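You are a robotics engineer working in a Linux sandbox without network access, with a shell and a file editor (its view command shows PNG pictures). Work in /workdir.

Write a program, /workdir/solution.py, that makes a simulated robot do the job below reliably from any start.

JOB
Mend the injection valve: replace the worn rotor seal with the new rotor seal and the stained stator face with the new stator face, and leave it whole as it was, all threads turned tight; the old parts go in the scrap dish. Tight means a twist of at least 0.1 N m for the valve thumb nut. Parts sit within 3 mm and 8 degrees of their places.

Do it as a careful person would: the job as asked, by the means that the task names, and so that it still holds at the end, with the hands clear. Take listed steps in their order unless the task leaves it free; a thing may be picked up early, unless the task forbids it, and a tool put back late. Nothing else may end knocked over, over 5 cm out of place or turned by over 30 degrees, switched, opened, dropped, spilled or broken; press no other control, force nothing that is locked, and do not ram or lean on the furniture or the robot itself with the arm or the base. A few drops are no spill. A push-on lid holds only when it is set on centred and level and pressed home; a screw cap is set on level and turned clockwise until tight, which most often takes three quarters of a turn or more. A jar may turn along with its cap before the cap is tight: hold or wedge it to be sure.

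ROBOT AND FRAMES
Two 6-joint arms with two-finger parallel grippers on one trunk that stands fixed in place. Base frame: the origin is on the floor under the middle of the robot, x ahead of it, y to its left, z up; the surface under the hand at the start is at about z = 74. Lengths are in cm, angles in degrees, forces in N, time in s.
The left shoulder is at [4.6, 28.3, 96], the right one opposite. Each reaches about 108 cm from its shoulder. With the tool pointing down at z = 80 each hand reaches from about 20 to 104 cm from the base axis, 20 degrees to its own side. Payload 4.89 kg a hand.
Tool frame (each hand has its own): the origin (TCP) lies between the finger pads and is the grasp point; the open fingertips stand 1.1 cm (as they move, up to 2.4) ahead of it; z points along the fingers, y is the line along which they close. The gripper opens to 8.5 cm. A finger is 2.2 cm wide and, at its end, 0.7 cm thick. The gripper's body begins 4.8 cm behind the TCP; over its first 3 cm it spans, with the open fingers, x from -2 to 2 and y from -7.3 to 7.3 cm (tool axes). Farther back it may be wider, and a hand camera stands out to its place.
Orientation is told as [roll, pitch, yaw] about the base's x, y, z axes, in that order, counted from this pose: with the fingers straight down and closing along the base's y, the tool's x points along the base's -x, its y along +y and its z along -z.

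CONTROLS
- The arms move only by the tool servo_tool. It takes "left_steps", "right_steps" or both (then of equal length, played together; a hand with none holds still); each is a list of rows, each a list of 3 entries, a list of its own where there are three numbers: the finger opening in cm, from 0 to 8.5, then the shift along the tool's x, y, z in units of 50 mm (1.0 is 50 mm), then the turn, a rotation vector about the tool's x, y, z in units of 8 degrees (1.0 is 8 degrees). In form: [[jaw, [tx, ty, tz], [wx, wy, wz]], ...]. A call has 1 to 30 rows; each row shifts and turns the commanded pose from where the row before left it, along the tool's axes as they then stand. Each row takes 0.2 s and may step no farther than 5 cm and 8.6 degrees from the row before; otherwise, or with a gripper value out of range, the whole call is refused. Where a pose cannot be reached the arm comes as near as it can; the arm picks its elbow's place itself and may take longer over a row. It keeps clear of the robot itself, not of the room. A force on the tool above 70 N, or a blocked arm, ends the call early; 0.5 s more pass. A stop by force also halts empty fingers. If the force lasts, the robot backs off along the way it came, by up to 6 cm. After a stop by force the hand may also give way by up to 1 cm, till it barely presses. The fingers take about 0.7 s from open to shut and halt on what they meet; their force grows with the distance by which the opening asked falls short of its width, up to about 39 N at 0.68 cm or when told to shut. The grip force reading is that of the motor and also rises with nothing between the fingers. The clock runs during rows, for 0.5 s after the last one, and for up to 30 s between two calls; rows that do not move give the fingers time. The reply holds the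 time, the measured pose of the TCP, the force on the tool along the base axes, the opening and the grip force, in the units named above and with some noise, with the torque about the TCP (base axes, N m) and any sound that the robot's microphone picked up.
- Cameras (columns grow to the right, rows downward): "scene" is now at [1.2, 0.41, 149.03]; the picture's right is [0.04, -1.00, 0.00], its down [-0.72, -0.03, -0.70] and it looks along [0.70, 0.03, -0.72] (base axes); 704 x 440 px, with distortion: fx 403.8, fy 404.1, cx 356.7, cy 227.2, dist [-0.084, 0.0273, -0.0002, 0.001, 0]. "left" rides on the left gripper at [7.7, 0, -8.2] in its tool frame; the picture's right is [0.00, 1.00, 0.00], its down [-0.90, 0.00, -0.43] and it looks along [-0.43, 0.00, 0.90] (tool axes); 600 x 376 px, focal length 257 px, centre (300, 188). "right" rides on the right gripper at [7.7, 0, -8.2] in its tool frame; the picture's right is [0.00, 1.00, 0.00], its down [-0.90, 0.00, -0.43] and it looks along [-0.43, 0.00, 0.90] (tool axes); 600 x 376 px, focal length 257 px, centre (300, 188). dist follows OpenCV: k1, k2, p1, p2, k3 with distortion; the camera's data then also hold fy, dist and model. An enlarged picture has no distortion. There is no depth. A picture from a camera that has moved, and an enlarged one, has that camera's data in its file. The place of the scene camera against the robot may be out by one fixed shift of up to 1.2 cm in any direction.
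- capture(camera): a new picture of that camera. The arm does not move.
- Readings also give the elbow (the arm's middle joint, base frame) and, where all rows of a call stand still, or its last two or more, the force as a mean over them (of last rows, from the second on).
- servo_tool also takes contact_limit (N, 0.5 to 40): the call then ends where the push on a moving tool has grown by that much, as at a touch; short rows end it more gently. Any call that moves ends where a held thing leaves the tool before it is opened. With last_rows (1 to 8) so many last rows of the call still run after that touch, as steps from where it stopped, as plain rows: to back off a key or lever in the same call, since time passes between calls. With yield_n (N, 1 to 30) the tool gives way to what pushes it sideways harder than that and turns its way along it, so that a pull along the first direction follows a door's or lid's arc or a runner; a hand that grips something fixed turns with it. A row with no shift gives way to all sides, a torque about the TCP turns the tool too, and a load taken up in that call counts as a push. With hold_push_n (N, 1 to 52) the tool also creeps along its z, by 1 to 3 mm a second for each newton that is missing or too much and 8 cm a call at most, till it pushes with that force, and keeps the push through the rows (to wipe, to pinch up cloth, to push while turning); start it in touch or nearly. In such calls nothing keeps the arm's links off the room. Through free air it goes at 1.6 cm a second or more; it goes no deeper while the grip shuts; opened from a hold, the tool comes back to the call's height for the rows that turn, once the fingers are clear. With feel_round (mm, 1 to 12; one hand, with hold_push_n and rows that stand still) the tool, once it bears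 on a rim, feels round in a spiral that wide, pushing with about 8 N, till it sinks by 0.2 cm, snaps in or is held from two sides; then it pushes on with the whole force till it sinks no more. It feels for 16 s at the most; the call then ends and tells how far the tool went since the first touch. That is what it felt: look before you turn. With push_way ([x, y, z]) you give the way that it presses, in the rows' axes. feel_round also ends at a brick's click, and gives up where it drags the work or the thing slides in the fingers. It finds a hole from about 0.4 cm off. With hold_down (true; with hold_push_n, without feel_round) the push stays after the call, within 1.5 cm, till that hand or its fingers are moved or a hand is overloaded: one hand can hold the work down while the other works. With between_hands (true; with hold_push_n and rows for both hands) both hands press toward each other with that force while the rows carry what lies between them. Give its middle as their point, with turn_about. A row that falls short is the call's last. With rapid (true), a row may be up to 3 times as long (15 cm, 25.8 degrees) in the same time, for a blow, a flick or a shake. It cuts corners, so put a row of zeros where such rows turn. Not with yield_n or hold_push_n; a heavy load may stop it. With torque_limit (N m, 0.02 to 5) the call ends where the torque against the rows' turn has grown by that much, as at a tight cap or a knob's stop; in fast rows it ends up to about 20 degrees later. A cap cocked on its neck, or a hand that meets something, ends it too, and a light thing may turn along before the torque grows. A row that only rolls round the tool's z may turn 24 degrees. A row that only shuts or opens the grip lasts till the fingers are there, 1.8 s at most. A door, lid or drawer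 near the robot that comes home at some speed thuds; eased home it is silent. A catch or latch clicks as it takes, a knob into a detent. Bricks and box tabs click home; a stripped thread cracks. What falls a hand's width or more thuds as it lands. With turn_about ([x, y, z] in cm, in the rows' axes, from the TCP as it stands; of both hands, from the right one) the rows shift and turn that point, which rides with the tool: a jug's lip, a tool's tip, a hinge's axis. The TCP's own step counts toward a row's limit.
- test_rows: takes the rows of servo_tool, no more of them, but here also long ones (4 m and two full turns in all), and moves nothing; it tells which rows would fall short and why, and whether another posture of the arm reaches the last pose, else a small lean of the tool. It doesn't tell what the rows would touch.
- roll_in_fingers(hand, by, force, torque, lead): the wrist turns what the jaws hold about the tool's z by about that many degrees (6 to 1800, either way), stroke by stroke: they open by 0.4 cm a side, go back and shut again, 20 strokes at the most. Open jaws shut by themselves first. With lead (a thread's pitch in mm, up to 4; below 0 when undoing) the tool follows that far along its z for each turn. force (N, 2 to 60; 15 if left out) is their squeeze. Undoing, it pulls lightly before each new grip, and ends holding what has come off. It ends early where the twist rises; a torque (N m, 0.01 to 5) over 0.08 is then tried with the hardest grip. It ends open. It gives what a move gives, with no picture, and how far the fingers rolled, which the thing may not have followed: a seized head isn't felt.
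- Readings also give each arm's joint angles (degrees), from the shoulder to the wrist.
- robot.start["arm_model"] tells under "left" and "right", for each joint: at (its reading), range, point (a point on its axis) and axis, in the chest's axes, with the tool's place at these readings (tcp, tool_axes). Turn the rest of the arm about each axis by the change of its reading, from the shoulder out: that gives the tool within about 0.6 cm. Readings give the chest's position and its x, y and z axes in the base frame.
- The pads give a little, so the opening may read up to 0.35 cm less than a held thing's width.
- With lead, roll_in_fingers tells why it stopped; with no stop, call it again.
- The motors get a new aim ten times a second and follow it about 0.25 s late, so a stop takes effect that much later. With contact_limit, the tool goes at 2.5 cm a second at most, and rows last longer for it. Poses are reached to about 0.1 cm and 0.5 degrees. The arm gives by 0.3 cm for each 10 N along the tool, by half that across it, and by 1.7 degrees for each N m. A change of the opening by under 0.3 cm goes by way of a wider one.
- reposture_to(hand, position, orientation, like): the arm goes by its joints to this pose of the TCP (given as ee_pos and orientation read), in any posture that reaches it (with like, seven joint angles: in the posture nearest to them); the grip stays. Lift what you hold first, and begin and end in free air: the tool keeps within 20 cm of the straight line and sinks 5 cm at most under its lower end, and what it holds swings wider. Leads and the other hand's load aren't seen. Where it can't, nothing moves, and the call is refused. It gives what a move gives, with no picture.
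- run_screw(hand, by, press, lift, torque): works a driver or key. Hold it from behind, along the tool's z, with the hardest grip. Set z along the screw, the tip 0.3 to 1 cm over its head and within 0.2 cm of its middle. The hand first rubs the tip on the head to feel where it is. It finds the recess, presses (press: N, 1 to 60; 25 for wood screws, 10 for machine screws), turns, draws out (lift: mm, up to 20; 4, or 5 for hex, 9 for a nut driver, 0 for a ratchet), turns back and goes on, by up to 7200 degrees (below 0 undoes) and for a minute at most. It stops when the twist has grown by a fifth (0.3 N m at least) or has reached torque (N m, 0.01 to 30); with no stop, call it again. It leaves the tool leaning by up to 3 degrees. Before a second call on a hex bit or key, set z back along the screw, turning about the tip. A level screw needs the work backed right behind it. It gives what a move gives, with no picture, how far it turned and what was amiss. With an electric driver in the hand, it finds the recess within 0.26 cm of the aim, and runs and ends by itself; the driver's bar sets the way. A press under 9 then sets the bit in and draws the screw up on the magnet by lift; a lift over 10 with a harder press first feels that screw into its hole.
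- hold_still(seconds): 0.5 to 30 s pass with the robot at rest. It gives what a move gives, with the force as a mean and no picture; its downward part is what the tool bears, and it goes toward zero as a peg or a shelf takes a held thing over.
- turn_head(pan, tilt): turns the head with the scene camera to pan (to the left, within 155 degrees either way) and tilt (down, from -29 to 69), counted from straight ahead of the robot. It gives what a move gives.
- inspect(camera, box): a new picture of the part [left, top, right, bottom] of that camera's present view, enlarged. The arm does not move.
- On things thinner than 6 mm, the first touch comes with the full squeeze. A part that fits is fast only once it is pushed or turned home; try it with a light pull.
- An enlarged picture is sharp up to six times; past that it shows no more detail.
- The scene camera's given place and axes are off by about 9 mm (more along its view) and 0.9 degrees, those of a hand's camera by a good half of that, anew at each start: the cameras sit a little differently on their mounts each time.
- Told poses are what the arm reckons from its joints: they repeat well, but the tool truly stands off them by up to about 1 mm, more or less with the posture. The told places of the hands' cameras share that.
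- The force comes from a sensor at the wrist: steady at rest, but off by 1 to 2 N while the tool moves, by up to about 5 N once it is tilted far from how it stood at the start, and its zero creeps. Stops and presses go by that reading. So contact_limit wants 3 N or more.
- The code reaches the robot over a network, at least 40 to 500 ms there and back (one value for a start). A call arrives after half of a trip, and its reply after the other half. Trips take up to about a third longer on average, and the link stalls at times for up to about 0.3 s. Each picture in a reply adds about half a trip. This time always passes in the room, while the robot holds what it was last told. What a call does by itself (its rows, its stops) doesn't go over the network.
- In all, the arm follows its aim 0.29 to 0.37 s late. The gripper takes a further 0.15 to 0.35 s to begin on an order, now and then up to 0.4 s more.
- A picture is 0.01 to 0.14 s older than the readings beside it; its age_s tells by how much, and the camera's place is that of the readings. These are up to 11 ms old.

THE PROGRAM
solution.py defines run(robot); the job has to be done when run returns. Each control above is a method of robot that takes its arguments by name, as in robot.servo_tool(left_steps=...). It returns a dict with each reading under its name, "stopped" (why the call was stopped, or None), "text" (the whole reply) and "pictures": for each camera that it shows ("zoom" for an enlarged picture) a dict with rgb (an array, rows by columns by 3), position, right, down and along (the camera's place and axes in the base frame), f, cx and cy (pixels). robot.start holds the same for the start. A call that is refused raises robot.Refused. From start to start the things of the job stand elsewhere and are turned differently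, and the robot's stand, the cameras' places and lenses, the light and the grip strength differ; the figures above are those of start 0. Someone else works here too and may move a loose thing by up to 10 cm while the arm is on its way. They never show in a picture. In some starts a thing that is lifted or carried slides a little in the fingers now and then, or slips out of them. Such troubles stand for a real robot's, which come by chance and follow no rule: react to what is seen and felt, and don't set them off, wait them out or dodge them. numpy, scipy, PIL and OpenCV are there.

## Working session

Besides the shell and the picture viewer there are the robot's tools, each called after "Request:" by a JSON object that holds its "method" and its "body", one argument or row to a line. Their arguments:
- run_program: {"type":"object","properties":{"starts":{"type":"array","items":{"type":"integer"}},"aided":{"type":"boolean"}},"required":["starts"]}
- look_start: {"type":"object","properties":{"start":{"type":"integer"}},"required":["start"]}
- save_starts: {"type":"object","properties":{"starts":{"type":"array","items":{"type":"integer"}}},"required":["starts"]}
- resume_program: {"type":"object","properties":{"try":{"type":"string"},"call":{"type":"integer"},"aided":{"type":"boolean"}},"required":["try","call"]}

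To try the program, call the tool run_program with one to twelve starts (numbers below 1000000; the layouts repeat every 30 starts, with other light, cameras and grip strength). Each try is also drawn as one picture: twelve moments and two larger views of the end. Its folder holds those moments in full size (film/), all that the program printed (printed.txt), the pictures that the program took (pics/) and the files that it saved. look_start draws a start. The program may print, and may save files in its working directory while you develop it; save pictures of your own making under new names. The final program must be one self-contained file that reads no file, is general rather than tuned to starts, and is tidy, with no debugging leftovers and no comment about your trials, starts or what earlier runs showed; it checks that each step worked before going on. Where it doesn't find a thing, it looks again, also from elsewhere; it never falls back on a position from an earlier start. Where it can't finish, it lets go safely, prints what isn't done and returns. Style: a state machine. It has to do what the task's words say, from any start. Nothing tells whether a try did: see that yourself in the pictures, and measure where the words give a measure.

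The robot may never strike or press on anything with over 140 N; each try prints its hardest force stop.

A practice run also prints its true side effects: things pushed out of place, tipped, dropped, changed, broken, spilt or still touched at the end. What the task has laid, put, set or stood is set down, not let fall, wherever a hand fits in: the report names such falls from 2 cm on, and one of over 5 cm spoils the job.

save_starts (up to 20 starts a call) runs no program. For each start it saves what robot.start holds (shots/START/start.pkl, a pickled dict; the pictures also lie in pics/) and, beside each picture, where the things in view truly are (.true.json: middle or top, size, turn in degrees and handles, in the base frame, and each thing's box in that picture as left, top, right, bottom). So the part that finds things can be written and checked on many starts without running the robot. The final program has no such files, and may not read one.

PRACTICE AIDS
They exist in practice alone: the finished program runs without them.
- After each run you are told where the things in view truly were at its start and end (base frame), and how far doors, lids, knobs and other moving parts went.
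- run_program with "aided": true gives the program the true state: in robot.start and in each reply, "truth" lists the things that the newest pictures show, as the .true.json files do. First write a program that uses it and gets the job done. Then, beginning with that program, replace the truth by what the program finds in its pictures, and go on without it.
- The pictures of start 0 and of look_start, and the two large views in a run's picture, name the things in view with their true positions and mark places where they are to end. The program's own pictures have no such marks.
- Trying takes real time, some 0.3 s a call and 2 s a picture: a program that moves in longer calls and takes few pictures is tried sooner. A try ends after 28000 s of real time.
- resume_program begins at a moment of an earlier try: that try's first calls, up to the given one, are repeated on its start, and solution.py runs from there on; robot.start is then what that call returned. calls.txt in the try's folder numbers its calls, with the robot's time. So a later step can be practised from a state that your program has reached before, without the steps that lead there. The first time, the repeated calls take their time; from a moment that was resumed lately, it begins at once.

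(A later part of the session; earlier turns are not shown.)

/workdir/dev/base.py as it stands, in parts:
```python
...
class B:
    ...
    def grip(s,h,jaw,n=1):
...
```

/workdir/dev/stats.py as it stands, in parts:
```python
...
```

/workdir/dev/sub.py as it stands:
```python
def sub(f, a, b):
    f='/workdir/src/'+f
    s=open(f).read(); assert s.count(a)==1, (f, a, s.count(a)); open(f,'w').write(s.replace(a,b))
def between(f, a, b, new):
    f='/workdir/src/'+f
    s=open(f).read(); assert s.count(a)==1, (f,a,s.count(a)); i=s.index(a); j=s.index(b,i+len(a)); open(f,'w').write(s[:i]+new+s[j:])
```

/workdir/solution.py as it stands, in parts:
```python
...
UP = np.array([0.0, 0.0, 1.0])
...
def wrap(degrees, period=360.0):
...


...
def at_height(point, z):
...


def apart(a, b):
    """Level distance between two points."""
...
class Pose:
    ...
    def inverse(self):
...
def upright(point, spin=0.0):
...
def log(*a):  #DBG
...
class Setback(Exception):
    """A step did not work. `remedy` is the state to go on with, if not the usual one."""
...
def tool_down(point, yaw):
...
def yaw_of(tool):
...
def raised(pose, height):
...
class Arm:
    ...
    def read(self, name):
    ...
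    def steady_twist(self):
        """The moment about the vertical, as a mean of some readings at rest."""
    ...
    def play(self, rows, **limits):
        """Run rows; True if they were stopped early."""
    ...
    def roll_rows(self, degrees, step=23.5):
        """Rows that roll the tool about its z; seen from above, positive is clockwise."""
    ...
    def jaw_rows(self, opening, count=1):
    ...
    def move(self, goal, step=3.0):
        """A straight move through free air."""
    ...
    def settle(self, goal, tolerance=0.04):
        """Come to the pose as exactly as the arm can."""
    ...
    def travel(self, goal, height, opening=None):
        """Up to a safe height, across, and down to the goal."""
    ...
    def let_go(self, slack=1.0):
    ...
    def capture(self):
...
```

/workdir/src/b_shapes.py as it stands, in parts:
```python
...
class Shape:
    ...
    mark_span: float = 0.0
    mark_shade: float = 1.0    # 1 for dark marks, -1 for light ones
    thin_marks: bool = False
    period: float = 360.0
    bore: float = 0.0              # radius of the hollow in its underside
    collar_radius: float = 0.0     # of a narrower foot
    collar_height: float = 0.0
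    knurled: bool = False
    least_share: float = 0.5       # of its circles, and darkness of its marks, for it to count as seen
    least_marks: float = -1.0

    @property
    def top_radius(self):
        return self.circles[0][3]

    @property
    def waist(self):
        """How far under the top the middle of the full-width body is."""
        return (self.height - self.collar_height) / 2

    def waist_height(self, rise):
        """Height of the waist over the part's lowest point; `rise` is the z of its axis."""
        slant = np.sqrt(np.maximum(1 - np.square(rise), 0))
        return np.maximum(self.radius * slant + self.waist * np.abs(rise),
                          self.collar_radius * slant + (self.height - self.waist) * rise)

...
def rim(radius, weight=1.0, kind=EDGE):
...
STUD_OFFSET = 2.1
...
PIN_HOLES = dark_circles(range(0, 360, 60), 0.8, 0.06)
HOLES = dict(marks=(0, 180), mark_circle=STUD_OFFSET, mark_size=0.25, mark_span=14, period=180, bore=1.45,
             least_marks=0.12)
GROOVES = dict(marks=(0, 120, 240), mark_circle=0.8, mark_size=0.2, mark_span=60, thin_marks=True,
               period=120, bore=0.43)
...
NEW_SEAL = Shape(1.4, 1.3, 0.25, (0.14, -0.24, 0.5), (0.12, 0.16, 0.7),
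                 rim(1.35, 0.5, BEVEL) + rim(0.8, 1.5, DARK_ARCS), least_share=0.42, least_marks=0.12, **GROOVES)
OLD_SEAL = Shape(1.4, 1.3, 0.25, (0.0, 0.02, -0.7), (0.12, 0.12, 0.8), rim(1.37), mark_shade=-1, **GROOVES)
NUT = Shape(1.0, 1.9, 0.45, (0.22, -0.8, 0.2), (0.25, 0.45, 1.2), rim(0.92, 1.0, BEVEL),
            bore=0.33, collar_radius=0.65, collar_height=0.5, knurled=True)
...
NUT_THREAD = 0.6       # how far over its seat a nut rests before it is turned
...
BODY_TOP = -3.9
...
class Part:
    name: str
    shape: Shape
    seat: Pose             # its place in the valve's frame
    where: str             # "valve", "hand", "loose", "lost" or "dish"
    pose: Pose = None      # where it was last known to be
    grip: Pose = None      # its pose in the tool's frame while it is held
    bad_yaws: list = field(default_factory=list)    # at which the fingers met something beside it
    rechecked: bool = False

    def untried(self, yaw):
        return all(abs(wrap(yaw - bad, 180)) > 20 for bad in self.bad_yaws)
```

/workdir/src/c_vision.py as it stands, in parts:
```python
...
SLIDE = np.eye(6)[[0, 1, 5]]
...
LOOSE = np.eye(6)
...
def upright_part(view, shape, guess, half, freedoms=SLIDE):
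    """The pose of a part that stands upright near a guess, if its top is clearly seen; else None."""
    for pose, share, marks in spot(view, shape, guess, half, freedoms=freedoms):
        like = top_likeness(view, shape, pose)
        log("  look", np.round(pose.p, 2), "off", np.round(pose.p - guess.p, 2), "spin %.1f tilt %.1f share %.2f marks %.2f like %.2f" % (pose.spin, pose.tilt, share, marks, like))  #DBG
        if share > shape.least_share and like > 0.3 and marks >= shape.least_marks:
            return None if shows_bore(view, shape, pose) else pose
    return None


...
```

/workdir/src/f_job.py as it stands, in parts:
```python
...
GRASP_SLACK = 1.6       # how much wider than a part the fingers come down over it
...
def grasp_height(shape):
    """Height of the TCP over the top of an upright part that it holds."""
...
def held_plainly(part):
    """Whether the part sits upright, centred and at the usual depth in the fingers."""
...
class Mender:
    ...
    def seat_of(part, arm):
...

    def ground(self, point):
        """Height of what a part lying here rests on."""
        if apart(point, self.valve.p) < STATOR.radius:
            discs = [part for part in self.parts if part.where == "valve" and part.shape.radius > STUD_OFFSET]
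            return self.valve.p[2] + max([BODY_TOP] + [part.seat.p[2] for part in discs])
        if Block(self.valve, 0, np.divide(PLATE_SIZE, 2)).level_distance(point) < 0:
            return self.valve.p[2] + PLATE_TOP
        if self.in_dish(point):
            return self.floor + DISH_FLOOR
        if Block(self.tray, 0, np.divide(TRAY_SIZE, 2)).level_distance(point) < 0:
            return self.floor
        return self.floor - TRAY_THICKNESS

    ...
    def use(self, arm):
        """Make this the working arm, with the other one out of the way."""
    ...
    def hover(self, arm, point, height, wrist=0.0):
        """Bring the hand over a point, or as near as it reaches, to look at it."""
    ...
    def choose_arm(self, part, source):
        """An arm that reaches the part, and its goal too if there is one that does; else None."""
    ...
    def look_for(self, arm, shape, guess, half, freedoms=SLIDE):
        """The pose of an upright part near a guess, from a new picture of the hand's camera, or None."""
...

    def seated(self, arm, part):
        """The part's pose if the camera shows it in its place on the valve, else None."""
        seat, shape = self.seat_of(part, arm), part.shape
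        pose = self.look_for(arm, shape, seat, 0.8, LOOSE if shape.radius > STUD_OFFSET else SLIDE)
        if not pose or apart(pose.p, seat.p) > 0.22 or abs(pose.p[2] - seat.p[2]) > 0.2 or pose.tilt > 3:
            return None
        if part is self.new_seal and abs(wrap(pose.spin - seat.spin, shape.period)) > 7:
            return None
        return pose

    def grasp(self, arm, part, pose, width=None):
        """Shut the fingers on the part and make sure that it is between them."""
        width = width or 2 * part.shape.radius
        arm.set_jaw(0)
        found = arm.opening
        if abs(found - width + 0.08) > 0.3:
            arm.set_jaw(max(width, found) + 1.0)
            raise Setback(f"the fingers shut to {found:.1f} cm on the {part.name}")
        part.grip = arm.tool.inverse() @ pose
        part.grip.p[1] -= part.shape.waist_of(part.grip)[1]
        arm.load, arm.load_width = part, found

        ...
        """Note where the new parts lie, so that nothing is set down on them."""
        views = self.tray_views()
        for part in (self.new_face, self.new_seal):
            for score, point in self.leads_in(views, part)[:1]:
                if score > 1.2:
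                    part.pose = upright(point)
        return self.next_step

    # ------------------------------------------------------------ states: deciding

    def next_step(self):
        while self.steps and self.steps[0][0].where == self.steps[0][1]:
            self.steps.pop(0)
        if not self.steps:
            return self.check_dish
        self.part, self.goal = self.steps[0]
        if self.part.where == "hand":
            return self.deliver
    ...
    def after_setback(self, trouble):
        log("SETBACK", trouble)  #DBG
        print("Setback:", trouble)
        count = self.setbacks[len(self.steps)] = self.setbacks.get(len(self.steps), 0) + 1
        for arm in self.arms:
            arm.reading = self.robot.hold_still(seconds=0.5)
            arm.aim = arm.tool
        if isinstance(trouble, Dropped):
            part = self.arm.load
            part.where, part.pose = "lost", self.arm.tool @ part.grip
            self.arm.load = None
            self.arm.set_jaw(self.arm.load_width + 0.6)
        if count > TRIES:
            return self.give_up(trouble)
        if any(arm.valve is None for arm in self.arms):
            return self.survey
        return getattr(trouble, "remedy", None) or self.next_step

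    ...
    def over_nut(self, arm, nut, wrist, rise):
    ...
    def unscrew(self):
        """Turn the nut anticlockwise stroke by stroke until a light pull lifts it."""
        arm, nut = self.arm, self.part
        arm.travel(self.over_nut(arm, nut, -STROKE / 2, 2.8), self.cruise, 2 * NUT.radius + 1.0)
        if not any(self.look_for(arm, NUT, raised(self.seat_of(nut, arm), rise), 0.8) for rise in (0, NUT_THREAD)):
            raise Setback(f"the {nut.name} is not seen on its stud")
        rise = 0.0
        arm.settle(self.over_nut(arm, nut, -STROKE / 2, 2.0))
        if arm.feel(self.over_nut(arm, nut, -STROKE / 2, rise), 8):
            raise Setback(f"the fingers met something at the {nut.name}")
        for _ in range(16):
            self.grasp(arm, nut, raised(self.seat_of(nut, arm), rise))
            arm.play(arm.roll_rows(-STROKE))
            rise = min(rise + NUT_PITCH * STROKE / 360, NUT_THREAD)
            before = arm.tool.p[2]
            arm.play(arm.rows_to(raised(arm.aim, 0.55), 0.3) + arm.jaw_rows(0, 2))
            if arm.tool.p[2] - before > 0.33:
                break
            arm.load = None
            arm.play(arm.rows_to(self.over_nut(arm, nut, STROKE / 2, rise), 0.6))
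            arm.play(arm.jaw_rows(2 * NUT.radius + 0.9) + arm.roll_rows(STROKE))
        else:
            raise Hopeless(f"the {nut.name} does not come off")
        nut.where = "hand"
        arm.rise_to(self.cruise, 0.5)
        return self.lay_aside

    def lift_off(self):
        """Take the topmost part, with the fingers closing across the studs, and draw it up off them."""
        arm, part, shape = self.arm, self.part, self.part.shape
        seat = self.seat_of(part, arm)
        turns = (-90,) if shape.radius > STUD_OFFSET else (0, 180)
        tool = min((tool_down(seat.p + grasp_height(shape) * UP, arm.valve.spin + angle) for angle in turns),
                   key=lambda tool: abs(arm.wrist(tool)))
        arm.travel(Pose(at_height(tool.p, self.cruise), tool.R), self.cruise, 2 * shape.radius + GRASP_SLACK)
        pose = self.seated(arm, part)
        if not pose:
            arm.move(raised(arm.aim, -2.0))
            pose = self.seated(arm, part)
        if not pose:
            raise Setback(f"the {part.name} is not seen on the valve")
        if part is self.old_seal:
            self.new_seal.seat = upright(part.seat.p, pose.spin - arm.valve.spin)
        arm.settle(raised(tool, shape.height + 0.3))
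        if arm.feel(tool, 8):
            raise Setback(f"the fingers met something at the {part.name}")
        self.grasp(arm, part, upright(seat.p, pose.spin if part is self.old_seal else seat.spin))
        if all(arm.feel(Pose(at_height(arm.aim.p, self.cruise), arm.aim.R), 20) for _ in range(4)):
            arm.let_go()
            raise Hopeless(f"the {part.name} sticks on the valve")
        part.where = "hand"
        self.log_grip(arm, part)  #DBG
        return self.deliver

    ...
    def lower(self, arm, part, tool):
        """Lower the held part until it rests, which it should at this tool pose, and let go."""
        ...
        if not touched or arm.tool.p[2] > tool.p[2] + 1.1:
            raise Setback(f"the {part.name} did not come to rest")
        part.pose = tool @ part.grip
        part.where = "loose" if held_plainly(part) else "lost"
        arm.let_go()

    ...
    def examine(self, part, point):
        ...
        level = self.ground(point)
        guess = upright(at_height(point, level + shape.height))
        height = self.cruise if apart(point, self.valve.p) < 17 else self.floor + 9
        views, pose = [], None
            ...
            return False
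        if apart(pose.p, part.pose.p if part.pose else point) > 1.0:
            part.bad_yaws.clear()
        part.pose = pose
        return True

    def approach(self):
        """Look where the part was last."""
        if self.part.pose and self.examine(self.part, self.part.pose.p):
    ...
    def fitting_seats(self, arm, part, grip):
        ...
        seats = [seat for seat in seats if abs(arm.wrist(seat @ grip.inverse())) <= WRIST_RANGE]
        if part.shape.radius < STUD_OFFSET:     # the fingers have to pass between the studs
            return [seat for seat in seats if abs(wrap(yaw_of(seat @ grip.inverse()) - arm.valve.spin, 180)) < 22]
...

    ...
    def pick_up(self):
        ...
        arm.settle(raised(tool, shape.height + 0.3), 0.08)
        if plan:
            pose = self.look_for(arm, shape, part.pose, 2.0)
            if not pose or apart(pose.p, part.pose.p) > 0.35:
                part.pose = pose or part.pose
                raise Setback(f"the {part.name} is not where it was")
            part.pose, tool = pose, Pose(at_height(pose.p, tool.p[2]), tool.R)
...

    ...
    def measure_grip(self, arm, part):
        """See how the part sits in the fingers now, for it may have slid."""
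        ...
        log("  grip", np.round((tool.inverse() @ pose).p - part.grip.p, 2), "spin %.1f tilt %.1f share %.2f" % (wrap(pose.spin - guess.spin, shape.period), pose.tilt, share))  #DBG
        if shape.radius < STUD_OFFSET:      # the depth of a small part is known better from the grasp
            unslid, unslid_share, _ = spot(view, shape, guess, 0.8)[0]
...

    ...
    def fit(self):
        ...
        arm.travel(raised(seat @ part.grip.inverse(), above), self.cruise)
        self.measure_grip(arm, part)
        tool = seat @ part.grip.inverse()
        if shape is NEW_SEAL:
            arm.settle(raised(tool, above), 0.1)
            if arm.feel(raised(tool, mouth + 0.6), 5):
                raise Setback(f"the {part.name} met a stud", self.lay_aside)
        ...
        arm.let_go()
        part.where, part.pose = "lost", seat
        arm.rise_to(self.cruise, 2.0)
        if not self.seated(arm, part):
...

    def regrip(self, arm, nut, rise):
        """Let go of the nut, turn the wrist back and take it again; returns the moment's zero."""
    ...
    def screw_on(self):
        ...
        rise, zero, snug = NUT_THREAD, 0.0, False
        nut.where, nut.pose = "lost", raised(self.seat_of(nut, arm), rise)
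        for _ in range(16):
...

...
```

View /tmp/m.png

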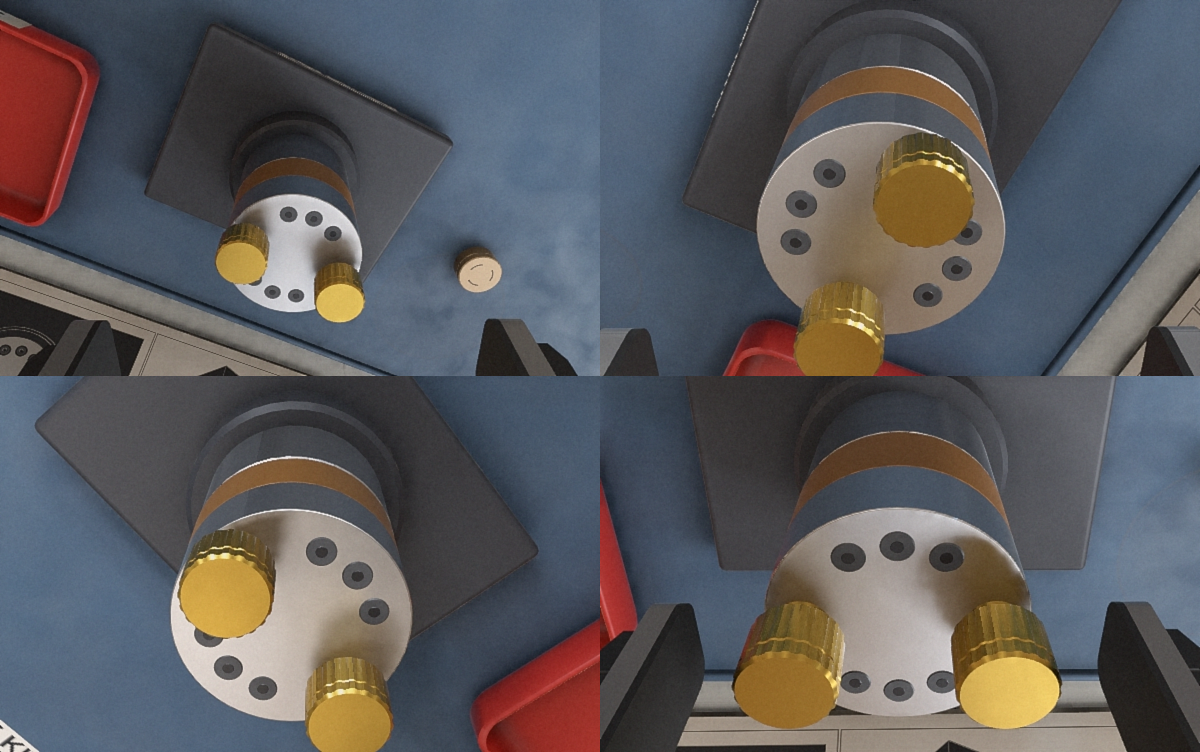

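```bash
cd /workdir && cat > /tmp/e1.py <<'EOF'
exec(open('/workdir/dev/sub.py').read())
between('b_shapes.py','    least_share: float','\n    @property','''    least: tuple = (0.5, -1.0, 0.3)    # share of its circles, darkness of its marks and likeness of colour to count as seen
''')
sub('b_shapes.py',"period=180,\n               least_share=0.65, least_marks=0.22)","period=180,\n               least=(0.65, 0.22, 0.0))")
sub('b_shapes.py',"least_marks=0.12)\nGROOVES","least=(0.58, 0.12, 0.25))\nGROOVES")
sub('b_shapes.py',"least_share=0.42, least_marks=0.12, **GROOVES)","least=(0.4, 0.12, 0.3), **GROOVES)")
sub('b_shapes.py',"rim(1.37), mark_shade=-1, **GROOVES)","rim(1.37),\n                 mark_shade=-1, least=(0.45, -1.0, 0.15), **GROOVES)")
sub('c_vision.py',"if share > shape.least_share and like > 0.3 and marks >= shape.least_marks:","if np.greater_equal((share, marks, like), shape.least).all():")
sub('b_shapes.py',"    grip: Pose = None ","    spin: float = 0.0      # how it was turned when it was last let go\n    grip: Pose = None ")

# spin continuity
sub('f_job.py',"guess = upright(at_height(point, level + shape.height))\n","guess = upright(at_height(point, level + shape.height), part.spin)\n")
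sub('f_job.py',"""        part.pose = pose
        return True
""","""        part.pose = pose
        if pose.tilt < 1:
            part.pose = upright(pose.p, part.spin + wrap(pose.spin - part.spin, shape.period))
        return True
""")
sub('f_job.py',"guess = upright(at_height(point, level + shape.height), part.spin)\n","guess = upright(at_height(point, level + shape.height))\n")
sub('f_job.py',"""        part.pose = tool @ part.grip
        part.where = "loose" if held_plainly(part) else "lost"
""","""        part.leave("loose" if held_plainly(part) else "lost", tool @ part.grip)
""")
sub('f_job.py','part.where, part.pose = "lost", self.arm.tool @ part.grip','part.leave("lost", self.arm.tool @ part.grip)')
sub('f_job.py','part.where, part.pose = "lost", seat\n','part.leave("lost", seat)\n')
sub('f_job.py','nut.where, nut.pose = "lost", raised(self.seat_of(nut, arm), rise)','nut.leave("lost", raised(self.seat_of(nut, arm), rise))')
sub('b_shapes.py',"""    def untried(self""","""    def leave(self, where, pose):
        self.where, self.pose, self.spin = where, pose, pose.spin

    def untried(self""")

# following the valve
between('f_job.py','    def seated(self','    def grasp(self','''    def seated(self, arm, part):
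        """The part's pose if the camera shows it in its place on the valve, else None."""
        seat, shape = self.seat_of(part, arm), part.shape
        pose = self.look_for(arm, shape, seat, 0.8, LOOSE if shape.on_studs else SLIDE)
        if not pose or abs(pose.p[2] - seat.p[2]) > 0.2 or pose.tilt > 3:
            return None
        if part is self.new_seal and (apart(pose.p, seat.p) > 0.28
                                      or abs(wrap(pose.spin - seat.spin, shape.period)) > 7):
            return None
        self.follow_valve(arm, part, pose)
        return pose

    def follow_valve(self, arm, part, pose):
        """Correct the valve's pose by that of a part on it, for the valve can slide on the tray."""
        seat = self.seat_of(part, arm)
        shift = at_height(pose.p - seat.p, 0)
        spin = wrap(pose.spin - seat.spin, 180) if part.shape.on_studs else 0.0
        for holder in (self, *self.arms):
            holder.valve = upright(holder.valve.p + shift, holder.valve.spin + spin)

''')
sub('b_shapes.py',"""    @property
    def waist(self):""","""    @property
    def on_studs(self):
        \"\"\"Whether both studs pass through it.\"\"\"
        return self.radius > STUD_OFFSET

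    @property
    def waist(self):""")
s=open('/workdir/src/f_job.py').read()
s=s.replace("shape.radius > STUD_OFFSET","shape.on_studs").replace("if part.shape.radius < STUD_OFFSET:","if not part.shape.on_studs:").replace("if shape.radius < STUD_OFFSET:","if not shape.on_studs:")
open('/workdir/src/f_job.py','w').write(s)
sub('f_job.py',"""            discs = [part for part in self.parts if part.where == "valve" and part.shape.on_studs]
            return self.valve.p[2] + max([BODY_TOP] + [part.seat.p[2] for part in discs])
""","""            disc = self.top_disc()
            return self.valve.p[2] + (disc.seat.p[2] if disc else BODY_TOP)
""")
sub('f_job.py',"""    def ground(self, point):""","""    def top_disc(self):
        return max((part for part in self.parts if part.where == "valve" and part.shape.on_studs),
                   key=lambda part: part.seat.p[2], default=None)

    def ground(self, point):""")
sub('f_job.py',"""    # ------------------------------------------------------------ states: deciding
""","""    def find_valve(self):
        \"\"\"Look for the valve all round its last place, from several sides.\"\"\"
        arm, disc = self.arm, self.top_disc()
        for wrist in (0, -90, 90) if disc else ():
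            self.hover(arm, self.valve.p, self.cruise + 6, wrist)
            pose = self.look_for(arm, disc.shape, self.seat_of(disc, arm), 11.0)
            if pose:
                self.follow_valve(arm, disc, pose)
                break
        return self.next_step

    # ------------------------------------------------------------ states: deciding
""")
between('f_job.py','''        if not any(self.look_for(arm, NUT''','''        rise = 0.0
''','''        self.seated(arm, self.stator)
        if not any(self.look_for(arm, NUT, raised(self.seat_of(nut, arm), rise), 0.8) for rise in (0, NUT_THREAD)):
            raise Setback(f"the {nut.name} is not seen on its stud", self.find_valve)
''')
between('f_job.py','''        seat = self.seat_of(part, arm)
        turns = (-90,)''','''        arm.settle(raised(tool, shape.height + 0.3))
''','''
        def holding():
            point = self.seat_of(part, arm).p + grasp_height(shape) * UP
            turns = (-90,) if shape.on_studs else (0, 180)
            return min((tool_down(point, arm.valve.spin + angle) for angle in turns),
                       key=lambda tool: abs(arm.wrist(tool)))

        arm.travel(raised(holding(), self.cruise - holding().p[2]), self.cruise, 2 * shape.radius + GRASP_SLACK)
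        pose = self.seated(arm, part)
        if not pose:
            arm.move(raised(arm.aim, -2.0))
            pose = self.seated(arm, part)
        if not pose:
            raise Setback(f"the {part.name} is not seen on the valve", self.find_valve)
        if part is self.old_seal:
            self.new_seal.seat = upright(part.seat.p, pose.spin - arm.valve.spin)
        tool = holding()
''')
sub('f_job.py',"self.grasp(arm, part, upright(seat.p, pose.spin if part is self.old_seal else seat.spin))","self.grasp(arm, part, upright(self.seat_of(part, arm).p, pose.spin))")
sub('f_job.py',"""        self.measure_grip(arm, part)
        tool = seat @ part.grip.inverse()
""","""        self.measure_grip(arm, part)
        if shape is NUT and self.seated(arm, self.stator):
            seat.p = self.seat_of(part, arm).p
        tool = seat @ part.grip.inverse()
""")
sub('f_job.py',"""        for _ in range(16):
            if not snug:
""","""        if abs(nut.grip.p[0]) > 0.12:       # turned off its axis, it would drag the valve along
            self.regrip(arm, nut, rise)
        for _ in range(16):
            if not snug:
""")
sub('f_job.py',"""        if plan:
            pose = self.look_for(arm, shape, part.pose, 2.0)
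            if not pose or apart(pose.p, part.pose.p) > 0.35:
                part.pose = pose or part.pose
""","""        if plan and not part.bad_yaws:
            pose = self.look_for(arm, shape, part.pose, 2.0)
            if not pose or apart(pose.p, part.pose.p) > 0.35:
                part.bad_yaws.append(yaw_of(tool))
""")
sub('f_job.py',"if apart(pose.p, part.pose.p if part.pose else point) > 1.0:","if not part.pose or apart(pose.p, part.pose.p) > 0.35:")
EOF
python3 /tmp/e1.py && cat > dev/p_tight.py <<'EOF'
class Tight(Probe):
    def finish(self):
        arm = self.use(self.choose_arm(self.nuts[0], "valve"))
        self.robot.hold_still(seconds=5)
        for k, nut in enumerate(self.nuts):
            arm.travel(self.over_nut(arm, nut, 0, 2.8), self.cruise, 3.0)
            arm.settle(self.over_nut(arm, nut, 0, 0))
            def yaw():
                r = self.robot.capture(camera=arm.side)
                return min((t for t in r["truth"] if "nut" in t["name"] and "centre" in t), key=lambda t: apart(t["centre"], arm.tool.p))["yaw"]
            zero = arm.steady_twist(); y0 = yaw()
            self.grasp(arm, nut, self.seat_of(nut, arm))
            out = []
            for i in range(12):
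                arm.play(arm.roll_rows(3 if k else -3) + arm.jaw_rows(0, 2))
                out.append("%.2f/%d" % (arm.steady_twist() - zero, wrap(yaw() - y0)))
            log("BREAK", "on" if k else "off", *out)
            arm.let_go(0.9)
        return super().finish()
def run(robot):
    Tight(robot).run()
EOF
./build.sh && cat dev/common.py dev/p_tight.py >> solution.py
```

```text
1940 solution.py
```

Request:
{"method": "run_program", "body": {
  "starts": [2,3,8,9,10,12,13,14],
  "aided": true
}}

```text
start 2: the program ran to its end; ended at 1108 s after 663 calls; force stops 0; side effects: none; picture: runs/018_start2/film.png
truly, at the start (base frame, cm): new rotor seal middle [52.3, 28.0, 75.2], turned -103.0 degrees; new stator face middle [63.1, 17.9, 75.6], turned -102.0 degrees; valve stator middle [66.5, 5.0, 84.5], turned -90.0 degrees; valve thumb nut middle [66.5, 7.1, 86.4], turned -90.0 degrees; valve thumb nut middle [66.5, 2.9, 86.4], turned -90.0 degrees; stained stator face middle [66.5, 5.0, 82.6], turned -90.0 degrees; scrap dish top [71.0, -14.5, 75.0], turned -90.0 degrees; scrap dish middle [71.0, -14.5, 75.8], turned -90.0 degrees; valve body middle [66.5, 5.0, 80.7], turned -90.0 degrees
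truly, at the end (base frame, cm): new stator face middle [66.5, 4.9, 82.6], turned -91.0 degrees; valve stator middle [66.5, 5.0, 84.5], turned -91.0 degrees; valve thumb nut middle [66.5, 7.0, 86.4], turned 118.0 degrees; valve thumb nut middle [66.5, 2.8, 86.4], turned 112.0 degrees; worn rotor seal middle [71.1, -10.6, 75.6], turned -83.0 degrees; stained stator face middle [71.1, -16.1, 76.0], turned -128.0 degrees; scrap dish top [71.0, -14.6, 75.0], turned -90.0 degrees
The valve is mended.

start 3: the program ran to its end; ended at 1354 s after 749 calls; force stops 0; side effects: none; picture: runs/018_start3/film.png
truly, at the start (base frame, cm): new rotor seal middle [50.2, -2.3, 75.2], turned -66.0 degrees; new stator face middle [59.9, 15.5, 75.6], turned 151.0 degrees; valve stator middle [66.5, -10.0, 84.5], turned -90.0 degrees; valve thumb nut middle [66.5, -7.9, 86.4], turned -90.0 degrees; valve thumb nut middle [66.5, -12.1, 86.4], turned -90.0 degrees; stained stator face middle [66.5, -10.0, 82.6], turned -90.0 degrees; scrap dish top [71.0, -29.5, 75.0], turned -90.0 degrees; scrap dish middle [71.0, -29.5, 75.8], turned -90.0 degrees; valve body middle [66.5, -10.0, 80.7], turned -90.0 degrees; valve kit tray middle [63.5, -10.0, 74.5], turned -90.0 degrees
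truly, at the end (base frame, cm): new rotor seal middle [66.6, -9.7, 82.2], turned 31.0 degrees; new stator face middle [66.5, -9.7, 82.6], turned 90.0 degrees; valve stator middle [66.5, -9.7, 84.5], turned -90.0 degrees; valve thumb nut middle [66.6, -7.7, 86.4], turned 118.0 degrees; valve thumb nut middle [66.5, -11.9, 86.4], turned 118.0 degrees; worn rotor seal middle [71.0, -25.1, 75.6], turned 95.0 degrees; stained stator face middle [71.0, -30.7, 76.0], turned -48.0 degrees; scrap dish top [71.0, -29.3, 75.0], turned -90.0 degrees; scrap dish middle [71.0, -29.3, 75.8], turned -90.0 degrees
Setback: the new rotor seal is not where it was
Setback: the new rotor seal slipped out
The valve is mended.

start 8: the program ran to its end; ended at 1342 s after 777 calls; force stops 0; side effects: none; picture: runs/018_start8/film.png
truly, at the start (base frame, cm): new rotor seal middle [75.8, -5.5, 75.2], turned 4.0 degrees; new stator face middle [57.9, 19.7, 75.6], turned 57.0 degrees; valve stator middle [66.5, -5.0, 84.5], turned -90.0 degrees; valve thumb nut middle [66.5, -2.9, 86.4], turned -90.0 degrees; valve thumb nut middle [66.5, -7.1, 86.4], turned -90.0 degrees; stained stator face middle [66.5, -5.0, 82.6], turned -90.0 degrees; scrap dish top [71.0, -24.5, 75.0], turned -90.0 degrees; scrap dish middle [71.0, -24.5, 75.8], turned -90.0 degrees; valve body middle [66.5, -5.0, 80.7], turned -90.0 degrees; valve kit tray middle [63.5, -5.0, 74.5], turned -90.0 degrees
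truly, at the end (base frame, cm): new rotor seal middle [66.7, -5.0, 82.2], turned 150.0 degrees; new stator face middle [66.7, -5.1, 82.6], turned 90.0 degrees; valve stator middle [66.7, -5.0, 84.5], turned -91.0 degrees; valve thumb nut middle [66.7, -2.9, 86.4], turned 74.0 degrees; valve thumb nut middle [66.7, -7.1, 86.4], turned 80.0 degrees; worn rotor seal middle [71.4, -20.5, 75.6], turned -95.0 degrees; stained stator face middle [71.2, -26.1, 76.0], turned -52.0 degrees; scrap dish top [71.2, -24.5, 75.0], turned -90.0 degrees
Setback: the first thumb nut is not where it was
Setback: the first thumb nut is not where it was
The valve is mended.

start 9: the program ran to its end; ended at 1155 s after 815 calls; force stops 0; side effects: none; picture: runs/018_start9/film.png
truly, at the start (base frame, cm): new rotor seal middle [51.1, 16.1, 75.2], turned -152.0 degrees; new stator face middle [61.1, 12.0, 75.6], turned 66.0 degrees; valve stator middle [66.5, -10.0, 84.5], turned -90.0 degrees; valve thumb nut middle [66.5, -7.9, 86.4], turned -90.0 degrees; valve thumb nut middle [66.5, -12.1, 86.4], turned -90.0 degrees; stained stator face middle [66.5, -10.0, 82.6], turned -90.0 degrees; scrap dish top [71.0, -29.5, 75.0], turned -90.0 degrees; scrap dish middle [71.0, -29.5, 75.8], turned -90.0 degrees; valve body middle [66.5, -10.0, 80.7], turned -90.0 degrees; valve kit tray middle [63.5, -10.0, 74.5], turned -90.0 degrees; injection valve leaflet middle [91.5, -12.2, 87.3], turned -91.0 degrees
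truly, at the end (base frame, cm): new rotor seal middle [66.6, -9.7, 82.2], turned -89.0 degrees; new stator face middle [66.6, -9.7, 82.6], turned 90.0 degrees; valve stator middle [66.6, -9.8, 84.5], turned -91.0 degrees; valve thumb nut middle [66.6, -7.7, 86.4], turned 159.0 degrees; valve thumb nut middle [66.6, -11.9, 86.4], turned 96.0 degrees; worn rotor seal middle [71.1, -25.4, 75.6], turned -99.0 degrees; stained stator face middle [71.0, -30.7, 76.0], turned -52.0 degrees; scrap dish top [71.0, -29.3, 75.0], turned -90.0 degrees; scrap dish middle [71.0, -29.3, 75.8], turned -90.0 degrees
Setback: the stator slipped out
The valve is mended.

start 10: the program ran to its end; ended at 959 s after 640 calls; force stops 0; side effects: none; picture: runs/018_start10/film.png
truly, at the start (base frame, cm): new rotor seal middle [64.4, 17.4, 75.2], turned -11.0 degrees; new stator face middle [79.9, 25.5, 75.6], turned 103.0 degrees; valve stator middle [81.5, 5.0, 84.5], turned -90.0 degrees; valve thumb nut middle [81.5, 7.1, 86.4], turned -90.0 degrees; valve thumb nut middle [81.5, 2.9, 86.4], turned -90.0 degrees; stained stator face middle [81.5, 5.0, 82.6], turned -90.0 degrees; scrap dish top [86.0, -14.5, 75.0], turned -90.0 degrees; valve body middle [81.5, 5.0, 80.7], turned -90.0 degrees; valve kit tray middle [78.5, 5.0, 74.5], turned -90.0 degrees; scrap dish middle [86.0, -14.5, 75.8], turned -90.0 degrees
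truly, at the end (base frame, cm): new rotor seal middle [81.5, 5.0, 82.2], turned 150.0 degrees; new stator face middle [81.5, 5.0, 82.6], turned 90.0 degrees; valve stator middle [81.4, 5.0, 84.5], turned -90.0 degrees; valve thumb nut middle [81.5, 7.1, 86.4], turned 116.0 degrees; valve thumb nut middle [81.5, 2.9, 86.4], turned 112.0 degrees; worn rotor seal middle [85.8, -10.4, 75.6], turned -100.0 degrees; stained stator face middle [85.9, -15.8, 76.0], turned -52.0 degrees; scrap dish top [86.0, -14.5, 75.0], turned -90.0 degrees
The valve is mended.

start 12: the program ran to its end; ended at 1003 s after 692 calls; force stops 0; side effects: none; picture: runs/018_start12/film.png
truly, at the start (base frame, cm): new rotor seal middle [75.3, -2.2, 75.2], turned -115.0 degrees; new stator face middle [53.2, 2.4, 75.6], turned -104.0 degrees; valve stator middle [66.5, -5.0, 84.5], turned -90.0 degrees; valve thumb nut middle [66.5, -2.9, 86.4], turned -90.0 degrees; valve thumb nut middle [66.5, -7.1, 86.4], turned -90.0 degrees; stained stator face middle [66.5, -5.0, 82.6], turned -90.0 degrees; scrap dish top [71.0, -24.5, 75.0], turned -90.0 degrees; scrap dish middle [71.0, -24.5, 75.8], turned -90.0 degrees; valve body middle [66.5, -5.0, 80.7], turned -90.0 degrees; valve kit tray middle [63.5, -5.0, 74.5], turned -90.0 degrees
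truly, at the end (base frame, cm): new rotor seal middle [66.6, -5.2, 82.2], turned 150.0 degrees; new stator face middle [66.5, -5.3, 82.6], turned -90.0 degrees; valve stator middle [66.5, -5.3, 84.5], turned -90.0 degrees; valve thumb nut middle [66.6, -3.1, 86.4], turned 121.0 degrees; valve thumb nut middle [66.6, -7.3, 86.4], turned 114.0 degrees; worn rotor seal middle [71.2, -20.7, 75.6], turned -98.0 degrees; stained stator face middle [71.1, -26.3, 76.0], turned -52.0 degrees; scrap dish top [71.0, -24.7, 75.0], turned -90.0 degrees
The valve is mended.

start 13: the program ran to its end; ended at 1187 s after 679 calls; force stops 0; side effects: none; picture: runs/018_start13/film.png
truly, at the start (base frame, cm): new rotor seal middle [66.3, 28.7, 75.2], turned 132.0 degrees; new stator face middle [63.2, 19.2, 75.6], turned -9.0 degrees; valve stator middle [71.5, 5.0, 84.5], turned -90.0 degrees; valve thumb nut middle [71.5, 7.1, 86.4], turned -90.0 degrees; valve thumb nut middle [71.5, 2.9, 86.4], turned -90.0 degrees; stained stator face middle [71.5, 5.0, 82.6], turned -90.0 degrees; scrap dish top [76.0, -14.5, 75.0], turned -90.0 degrees; scrap dish middle [76.0, -14.5, 75.8], turned -90.0 degrees; valve body middle [71.5, 5.0, 80.7], turned -90.0 degrees; valve kit tray middle [68.5, 5.0, 74.5], turned -90.0 degrees; injection valve leaflet middle [96.9, 16.8, 87.3], turned -89.0 degrees
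truly, at the end (base frame, cm): new stator face middle [71.5, 5.2, 82.6], turned -90.0 degrees; valve stator middle [71.4, 5.2, 84.5], turned -90.0 degrees; valve thumb nut middle [71.5, 7.3, 86.4], turned 119.0 degrees; valve thumb nut middle [71.5, 3.1, 86.4], turned 120.0 degrees; worn rotor seal middle [76.0, -10.4, 75.6], turned -82.0 degrees; stained stator face middle [76.0, -15.8, 76.0], turned -131.0 degrees; scrap dish top [76.0, -14.4, 75.0], turned -90.0 degrees
The valve is mended.

start 14: the program ran to its end; ended at 1067 s after 736 calls; force stops 0; side effects: none; picture: runs/018_start14/film.png
truly, at the start (base frame, cm): new rotor seal middle [75.2, 13.5, 75.2], turned 123.0 degrees; new stator face middle [64.5, 15.1, 75.6], turned 62.0 degrees; valve stator middle [76.5, -10.0, 84.5], turned -90.0 degrees; valve thumb nut middle [76.5, -7.9, 86.4], turned -90.0 degrees; valve thumb nut middle [76.5, -12.1, 86.4], turned -90.0 degrees; stained stator face middle [76.5, -10.0, 82.6], turned -90.0 degrees; scrap dish top [81.0, -29.5, 75.0], turned -90.0 degrees; valve body middle [76.5, -10.0, 80.7], turned -90.0 degrees; valve kit tray middle [73.5, -10.0, 74.5], turned -90.0 degrees
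truly, at the end (base frame, cm): new rotor seal middle [76.6, -9.8, 82.2], turned 30.0 degrees; new stator face middle [76.7, -9.8, 82.6], turned 89.0 degrees; valve stator middle [76.6, -9.8, 84.5], turned -91.0 degrees; valve thumb nut middle [76.6, -7.7, 86.4], turned 121.0 degrees; valve thumb nut middle [76.6, -11.9, 86.4], turned 94.0 degrees; worn rotor seal middle [81.3, -25.4, 75.6], turned -98.0 degrees; stained stator face middle [81.1, -30.7, 76.0], turned -127.0 degrees; scrap dish top [81.1, -29.4, 75.0], turned -90.0 degrees
The valve is mended.
```

```bash
cd /workdir && for s in 2 3 8 9 10 12 13 14; do echo "== $s"; grep -h "twists\|BREAK" runs/018_start$s/log.txt;  awk '/^STATE/{st=$2; nm=$3" "$4} st=="fit" && /eased/{printf "%s ", $3} st=="fit" && /  look/&&!p{sub(/.*off/,""); sub(/spin.*share/,""); sub(/marks.*/,""); printf "%s; ", $0} {if(!/TRUE/)p=/  look/}' runs/018_start$s/log.txt | tr -s ' '; echo; done
```

```text
== 2
  twists 0.17 0.15 0.16 0.05 0.05 0.03 0.08 0.12 0.14 0.13 0.18 0.17 0.11 0.08 0.03 0.07 0.10 0.19
  twists 0.04 0.05 0.08 0.08 0.07 0.11 0.17 0.14 0.15 0.17 0.14 0.13 0.07 0.06 0.08 0.12 0.15 0.14
BREAK off -0.02/0 -0.01/0 0.01/0 0.00/0 -0.01/0 -0.01/1 -0.05/1 -0.10/1 -0.09/2 -0.05/3 -0.06/3 -0.09/4
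BREAK on 0.03/0 0.01/0 -0.01/0 0.02/0 0.01/0 0.04/0 0.08/0 0.08/0 0.12/-1 0.10/-1 0.09/-2 0.14/-2
0.47 0.65 0.52 -0.03 [-0.08 0.04 0. ] 0.62 ; 0.01 [0.05 0.04 0.06] 0.78 ; 0.07 [ 0.01 -0.02 0.07] 0.96 ; [ 0.05 -0.02 0.09] 0.98 ; 0.59 [-0.04 -0.04 0.02] 0.48 ; [ 0.89 -0.97 0.34] 0.29 ; [-0.54 0.48 0.32] 0.20 ; 0.63 
== 3
  twists 0.03 0.06 0.06 0.06 0.08 0.13 0.13 0.15 0.14 0.13 0.12 0.04 0.02 0.01 0.08 0.13 0.14 0.14
  twists 0.04 0.04 0.08 0.14 0.12 0.22
BREAK off -0.06/0 -0.02/0 -0.05/1 0.02/1 0.04/1 0.01/1 0.02/1 0.00/1 -0.01/2 -0.04/2 -0.06/2 -0.05/3
BREAK on 0.05/0 0.03/0 0.04/-1 0.09/-1 0.08/-1 0.09/-2 0.09/-2 0.12/-3 0.06/-3 0.05/-4 0.06/-4 0.00/-4
0.69 0.66 0.69 0.67 0.01 [-0.02 0.03 0. ] 0.73 ; -0.05 [-0.02 0.02 0.03] 0.80 ; -0.05 [ 0.07 -0.03 0.02] 1.00 ; [0.03 0.01 0.02] 0.78 ; 1.42 1.41 1.4 1.42 0.61 [ 0.01 0.09 -0.07] 0.54 ; [-0.39 0.41 0.27] 0.22 ; [0.72 0.76 0.09] 0.25 ; 1.28 1.41 1.43 1.23 0.63 
== 8
  twists 0.03 0.04 0.09 0.08 0.12 0.10 0.09 0.15 0.18 0.14 0.11 0.09 0.04 0.06 -0.04 0.09 0.11 0.11
  twists 0.07 0.15 0.13 0.09 0.14 0.15 0.11 0.12 0.08 0.06 0.09 0.10 0.12 0.13 0.17 0.17 0.12 0.10
BREAK off -0.06/0 -0.06/0 -0.04/0 0.00/1 -0.01/1 -0.01/1 -0.04/1 -0.06/1 -0.06/1 -0.08/2 -0.06/2 -0.07/3
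BREAK on 0.06/0 0.08/-1 0.10/-1 0.09/-1 0.10/-2 0.11/-2 0.11/-2 0.09/-3 0.04/-3 0.03/-3 0.04/-3 0.02/-3
0.54 0.63 0.46 0.48 0.67 0.67 -0.07 [-0.06 -0.01 0. ] 0.60 ; 0.01 [ 0.05 -0.04 0.01] 0.80 ; -0.0 [0.02 0.02 0.02] 1.00 ; [0.01 0.04 0.07] 0.66 ; 1.4 1.41 1.42 0.6 [-0.01 0.08 -0.09] 0.50 ; [0.78 0.66 0.08] 0.27 ; [ 0.86 -0.72 0.65] 0.18 ; 1.35 1.38 1.28 0.59 
== 9
  twists 0.05 0.05 0.11 0.11 0.14 0.13 0.20
  twists 0.18 0.20
BREAK off -0.04/3 -0.04/6 -0.04/9 -0.03/12 -0.03/15 -0.05/18 -0.03/21 -0.03/24 -0.02/28 -0.01/31 -0.02/34 -0.01/37
BREAK on 0.10/0 0.06/-1 0.06/-1 0.04/-1 0.01/-1 0.02/-1 -0.01/-1 0.02/-1 0.05/-1 0.05/-2 0.10/-2 0.12/-2
0.55 0.69 0.69 0.01 [-0.04 0.03 0. ] 0.73 ; 0.01 [ 0.11 -0.01 -0.01] 0.81 ; 3.3 3.34 3.29 3.13 3.28 3.34 3.3 0.05 [-0.05 -0.06 0. ] 1.00 ; [0.02 0.03 0.03] 0.72 ; 1.39 1.39 1.38 1.37 1.21 1.38 1.39 0.61 [ 0.04 0.01 -0.05] 0.54 ; [-0.31 0.81 0. ] 0.26 ; [0.65 0.65 0.09] 0.27 ; 1.26 1.37 1.39 1.15 1.19 1.38 1.38 0.56 
== 10
  twists -0.02 0.17 0.21
  twists 0.14 0.18 0.12 0.08 0.02 0.04 0.07 0.16 0.14 0.20
BREAK off 0.00/0 0.01/0 0.01/0 0.07/0 -0.03/0 -0.06/0 -0.07/1 -0.08/1 -0.09/2 -0.09/2 -0.09/3 -0.11/3
BREAK on 0.03/0 0.00/0 -0.00/0 0.02/0 0.02/0 0.06/0 0.11/-1 0.11/-1 0.12/-1 0.11/-2 0.12/-2 0.12/-3
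0.02 [0.01 0.04 0. ] 0.65 ; 0.04 [-0.05 -0.05 0.06] 0.78 ; 0.05 [-0. -0.02 0.07] 1.00 ; [0.03 0.01 0.06] 0.97 ; 0.63 [-0.02 0.01 0.05] 0.58 ; [-0.58 0.27 0.62] 0.23 ; [ 0.36 -0.35 -0.45] 0.23 ; 0.59 
== 12
  twists 0.10 0.11 0.11 0.04 -0.02 0.07 0.11 0.14 0.14 0.12 0.11 0.08 0.08 0.06 0.08 0.08 0.16 0.10
  twists 0.06 0.06 0.07 0.11 0.13 0.10 0.18 0.16 0.13 0.11 0.12 0.05 0.06 0.09 0.15 0.13 0.15 0.19
BREAK off -0.03/0 -0.02/0 -0.01/0 0.02/0 -0.01/0 -0.03/1 -0.01/1 -0.02/1 -0.04/2 -0.05/3 -0.05/5 -0.04/8
BREAK on 0.01/0 0.01/0 0.06/0 0.05/0 0.11/0 0.09/-1 0.10/-1 0.12/-1 0.10/-2 0.13/-2 0.12/-2 0.08/-3
0.7 0.69 0.64 0.54 0.69 0.7 -0.0 [-0.03 0.06 0. ] 0.70 ; -0.05 [-0.03 -0.05 0.01] 0.78 ; -0.01 [-0.01 -0.01 -0.02] 0.99 ; [-0.02 0.02 0.02] 0.68 ; 1.37 1.36 0.58 [ 0.03 -0.08 0.05] 0.60 ; [-0.54 0.72 -0.49] 0.25 ; [0.5 0.81 0.46] 0.24 ; 0.57 
== 13
  twists 0.17 0.16 0.15 0.08 0.04 0.01 -0.04 0.04 0.12 0.11 0.13 0.13 0.08 0.03 0.03 0.04 0.03 0.09
  twists 0.01 0.07 0.07 0.11 0.11 0.15 0.17 0.14 0.17 0.13 0.10 0.04 0.06 0.10 0.15 0.17 0.14 0.18
BREAK off 0.02/0 -0.00/0 -0.03/0 -0.03/0 -0.05/0 -0.10/0 -0.07/1 -0.07/1 -0.10/2 -0.09/3 -0.12/5 -0.01/7
BREAK on 0.00/1 -0.01/1 0.05/1 0.05/1 0.07/0 0.12/0 0.11/0 0.09/-1 0.11/-1 0.10/-2 0.13/-2 0.11/-2
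0.52 0.6 0.68 0.65 -0.02 [-0.06 -0.05 0. ] 0.70 ; -0.05 [-0. 0.08 0.03] 0.74 ; 0.01 [-0.02 0. 0.04] 0.93 ; [ 0.04 -0.05 0.04] 0.96 ; 0.62 [-0.02 0.1 -0.11] 0.51 ; [-0.36 0.36 0.45] 0.19 ; [ 0.3 -0.82 0.25] 0.18 ; 0.59 
== 14
  twists 0.08 0.08 0.11 0.12 0.15 0.12 0.16 0.14 0.12 0.12 0.08 0.08 0.07 0.14 0.14 0.15 0.15 0.12
  twists 0.15 0.18 0.22
BREAK off -0.11/0 -0.08/1 -0.08/2 -0.05/2 -0.06/2 -0.01/3 0.00/3 0.02/3 0.01/3 -0.02/3 -0.02/3 -0.04/4
BREAK on 0.11/0 0.08/-1 0.04/-1 0.03/-1 0.01/-1 0.00/-1 0.03/-1 0.04/-1 0.07/-1 0.06/-1 0.13/-2 0.10/-2
0.58 0.67 0.66 0.65 -0.02 [-0.02 0.07 0. ] 0.57 ; -0.03 [ 0.09 -0.04 -0.01] 0.81 ; 0.01 [-0.04 0.03 0.06] 1.00 ; [0.04 0. 0.03] 0.75 ; 1.37 1.4 1.39 1.26 1.4 1.4 1.41 0.63 [ 0.01 0.08 -0.04] 0.54 ; [ 0.62 0.72 -0.05] 0.29 ; [ 0.11 -0.76 -0.1 ] 0.16 ; 1.37 1.37 1.36 0.6 
```

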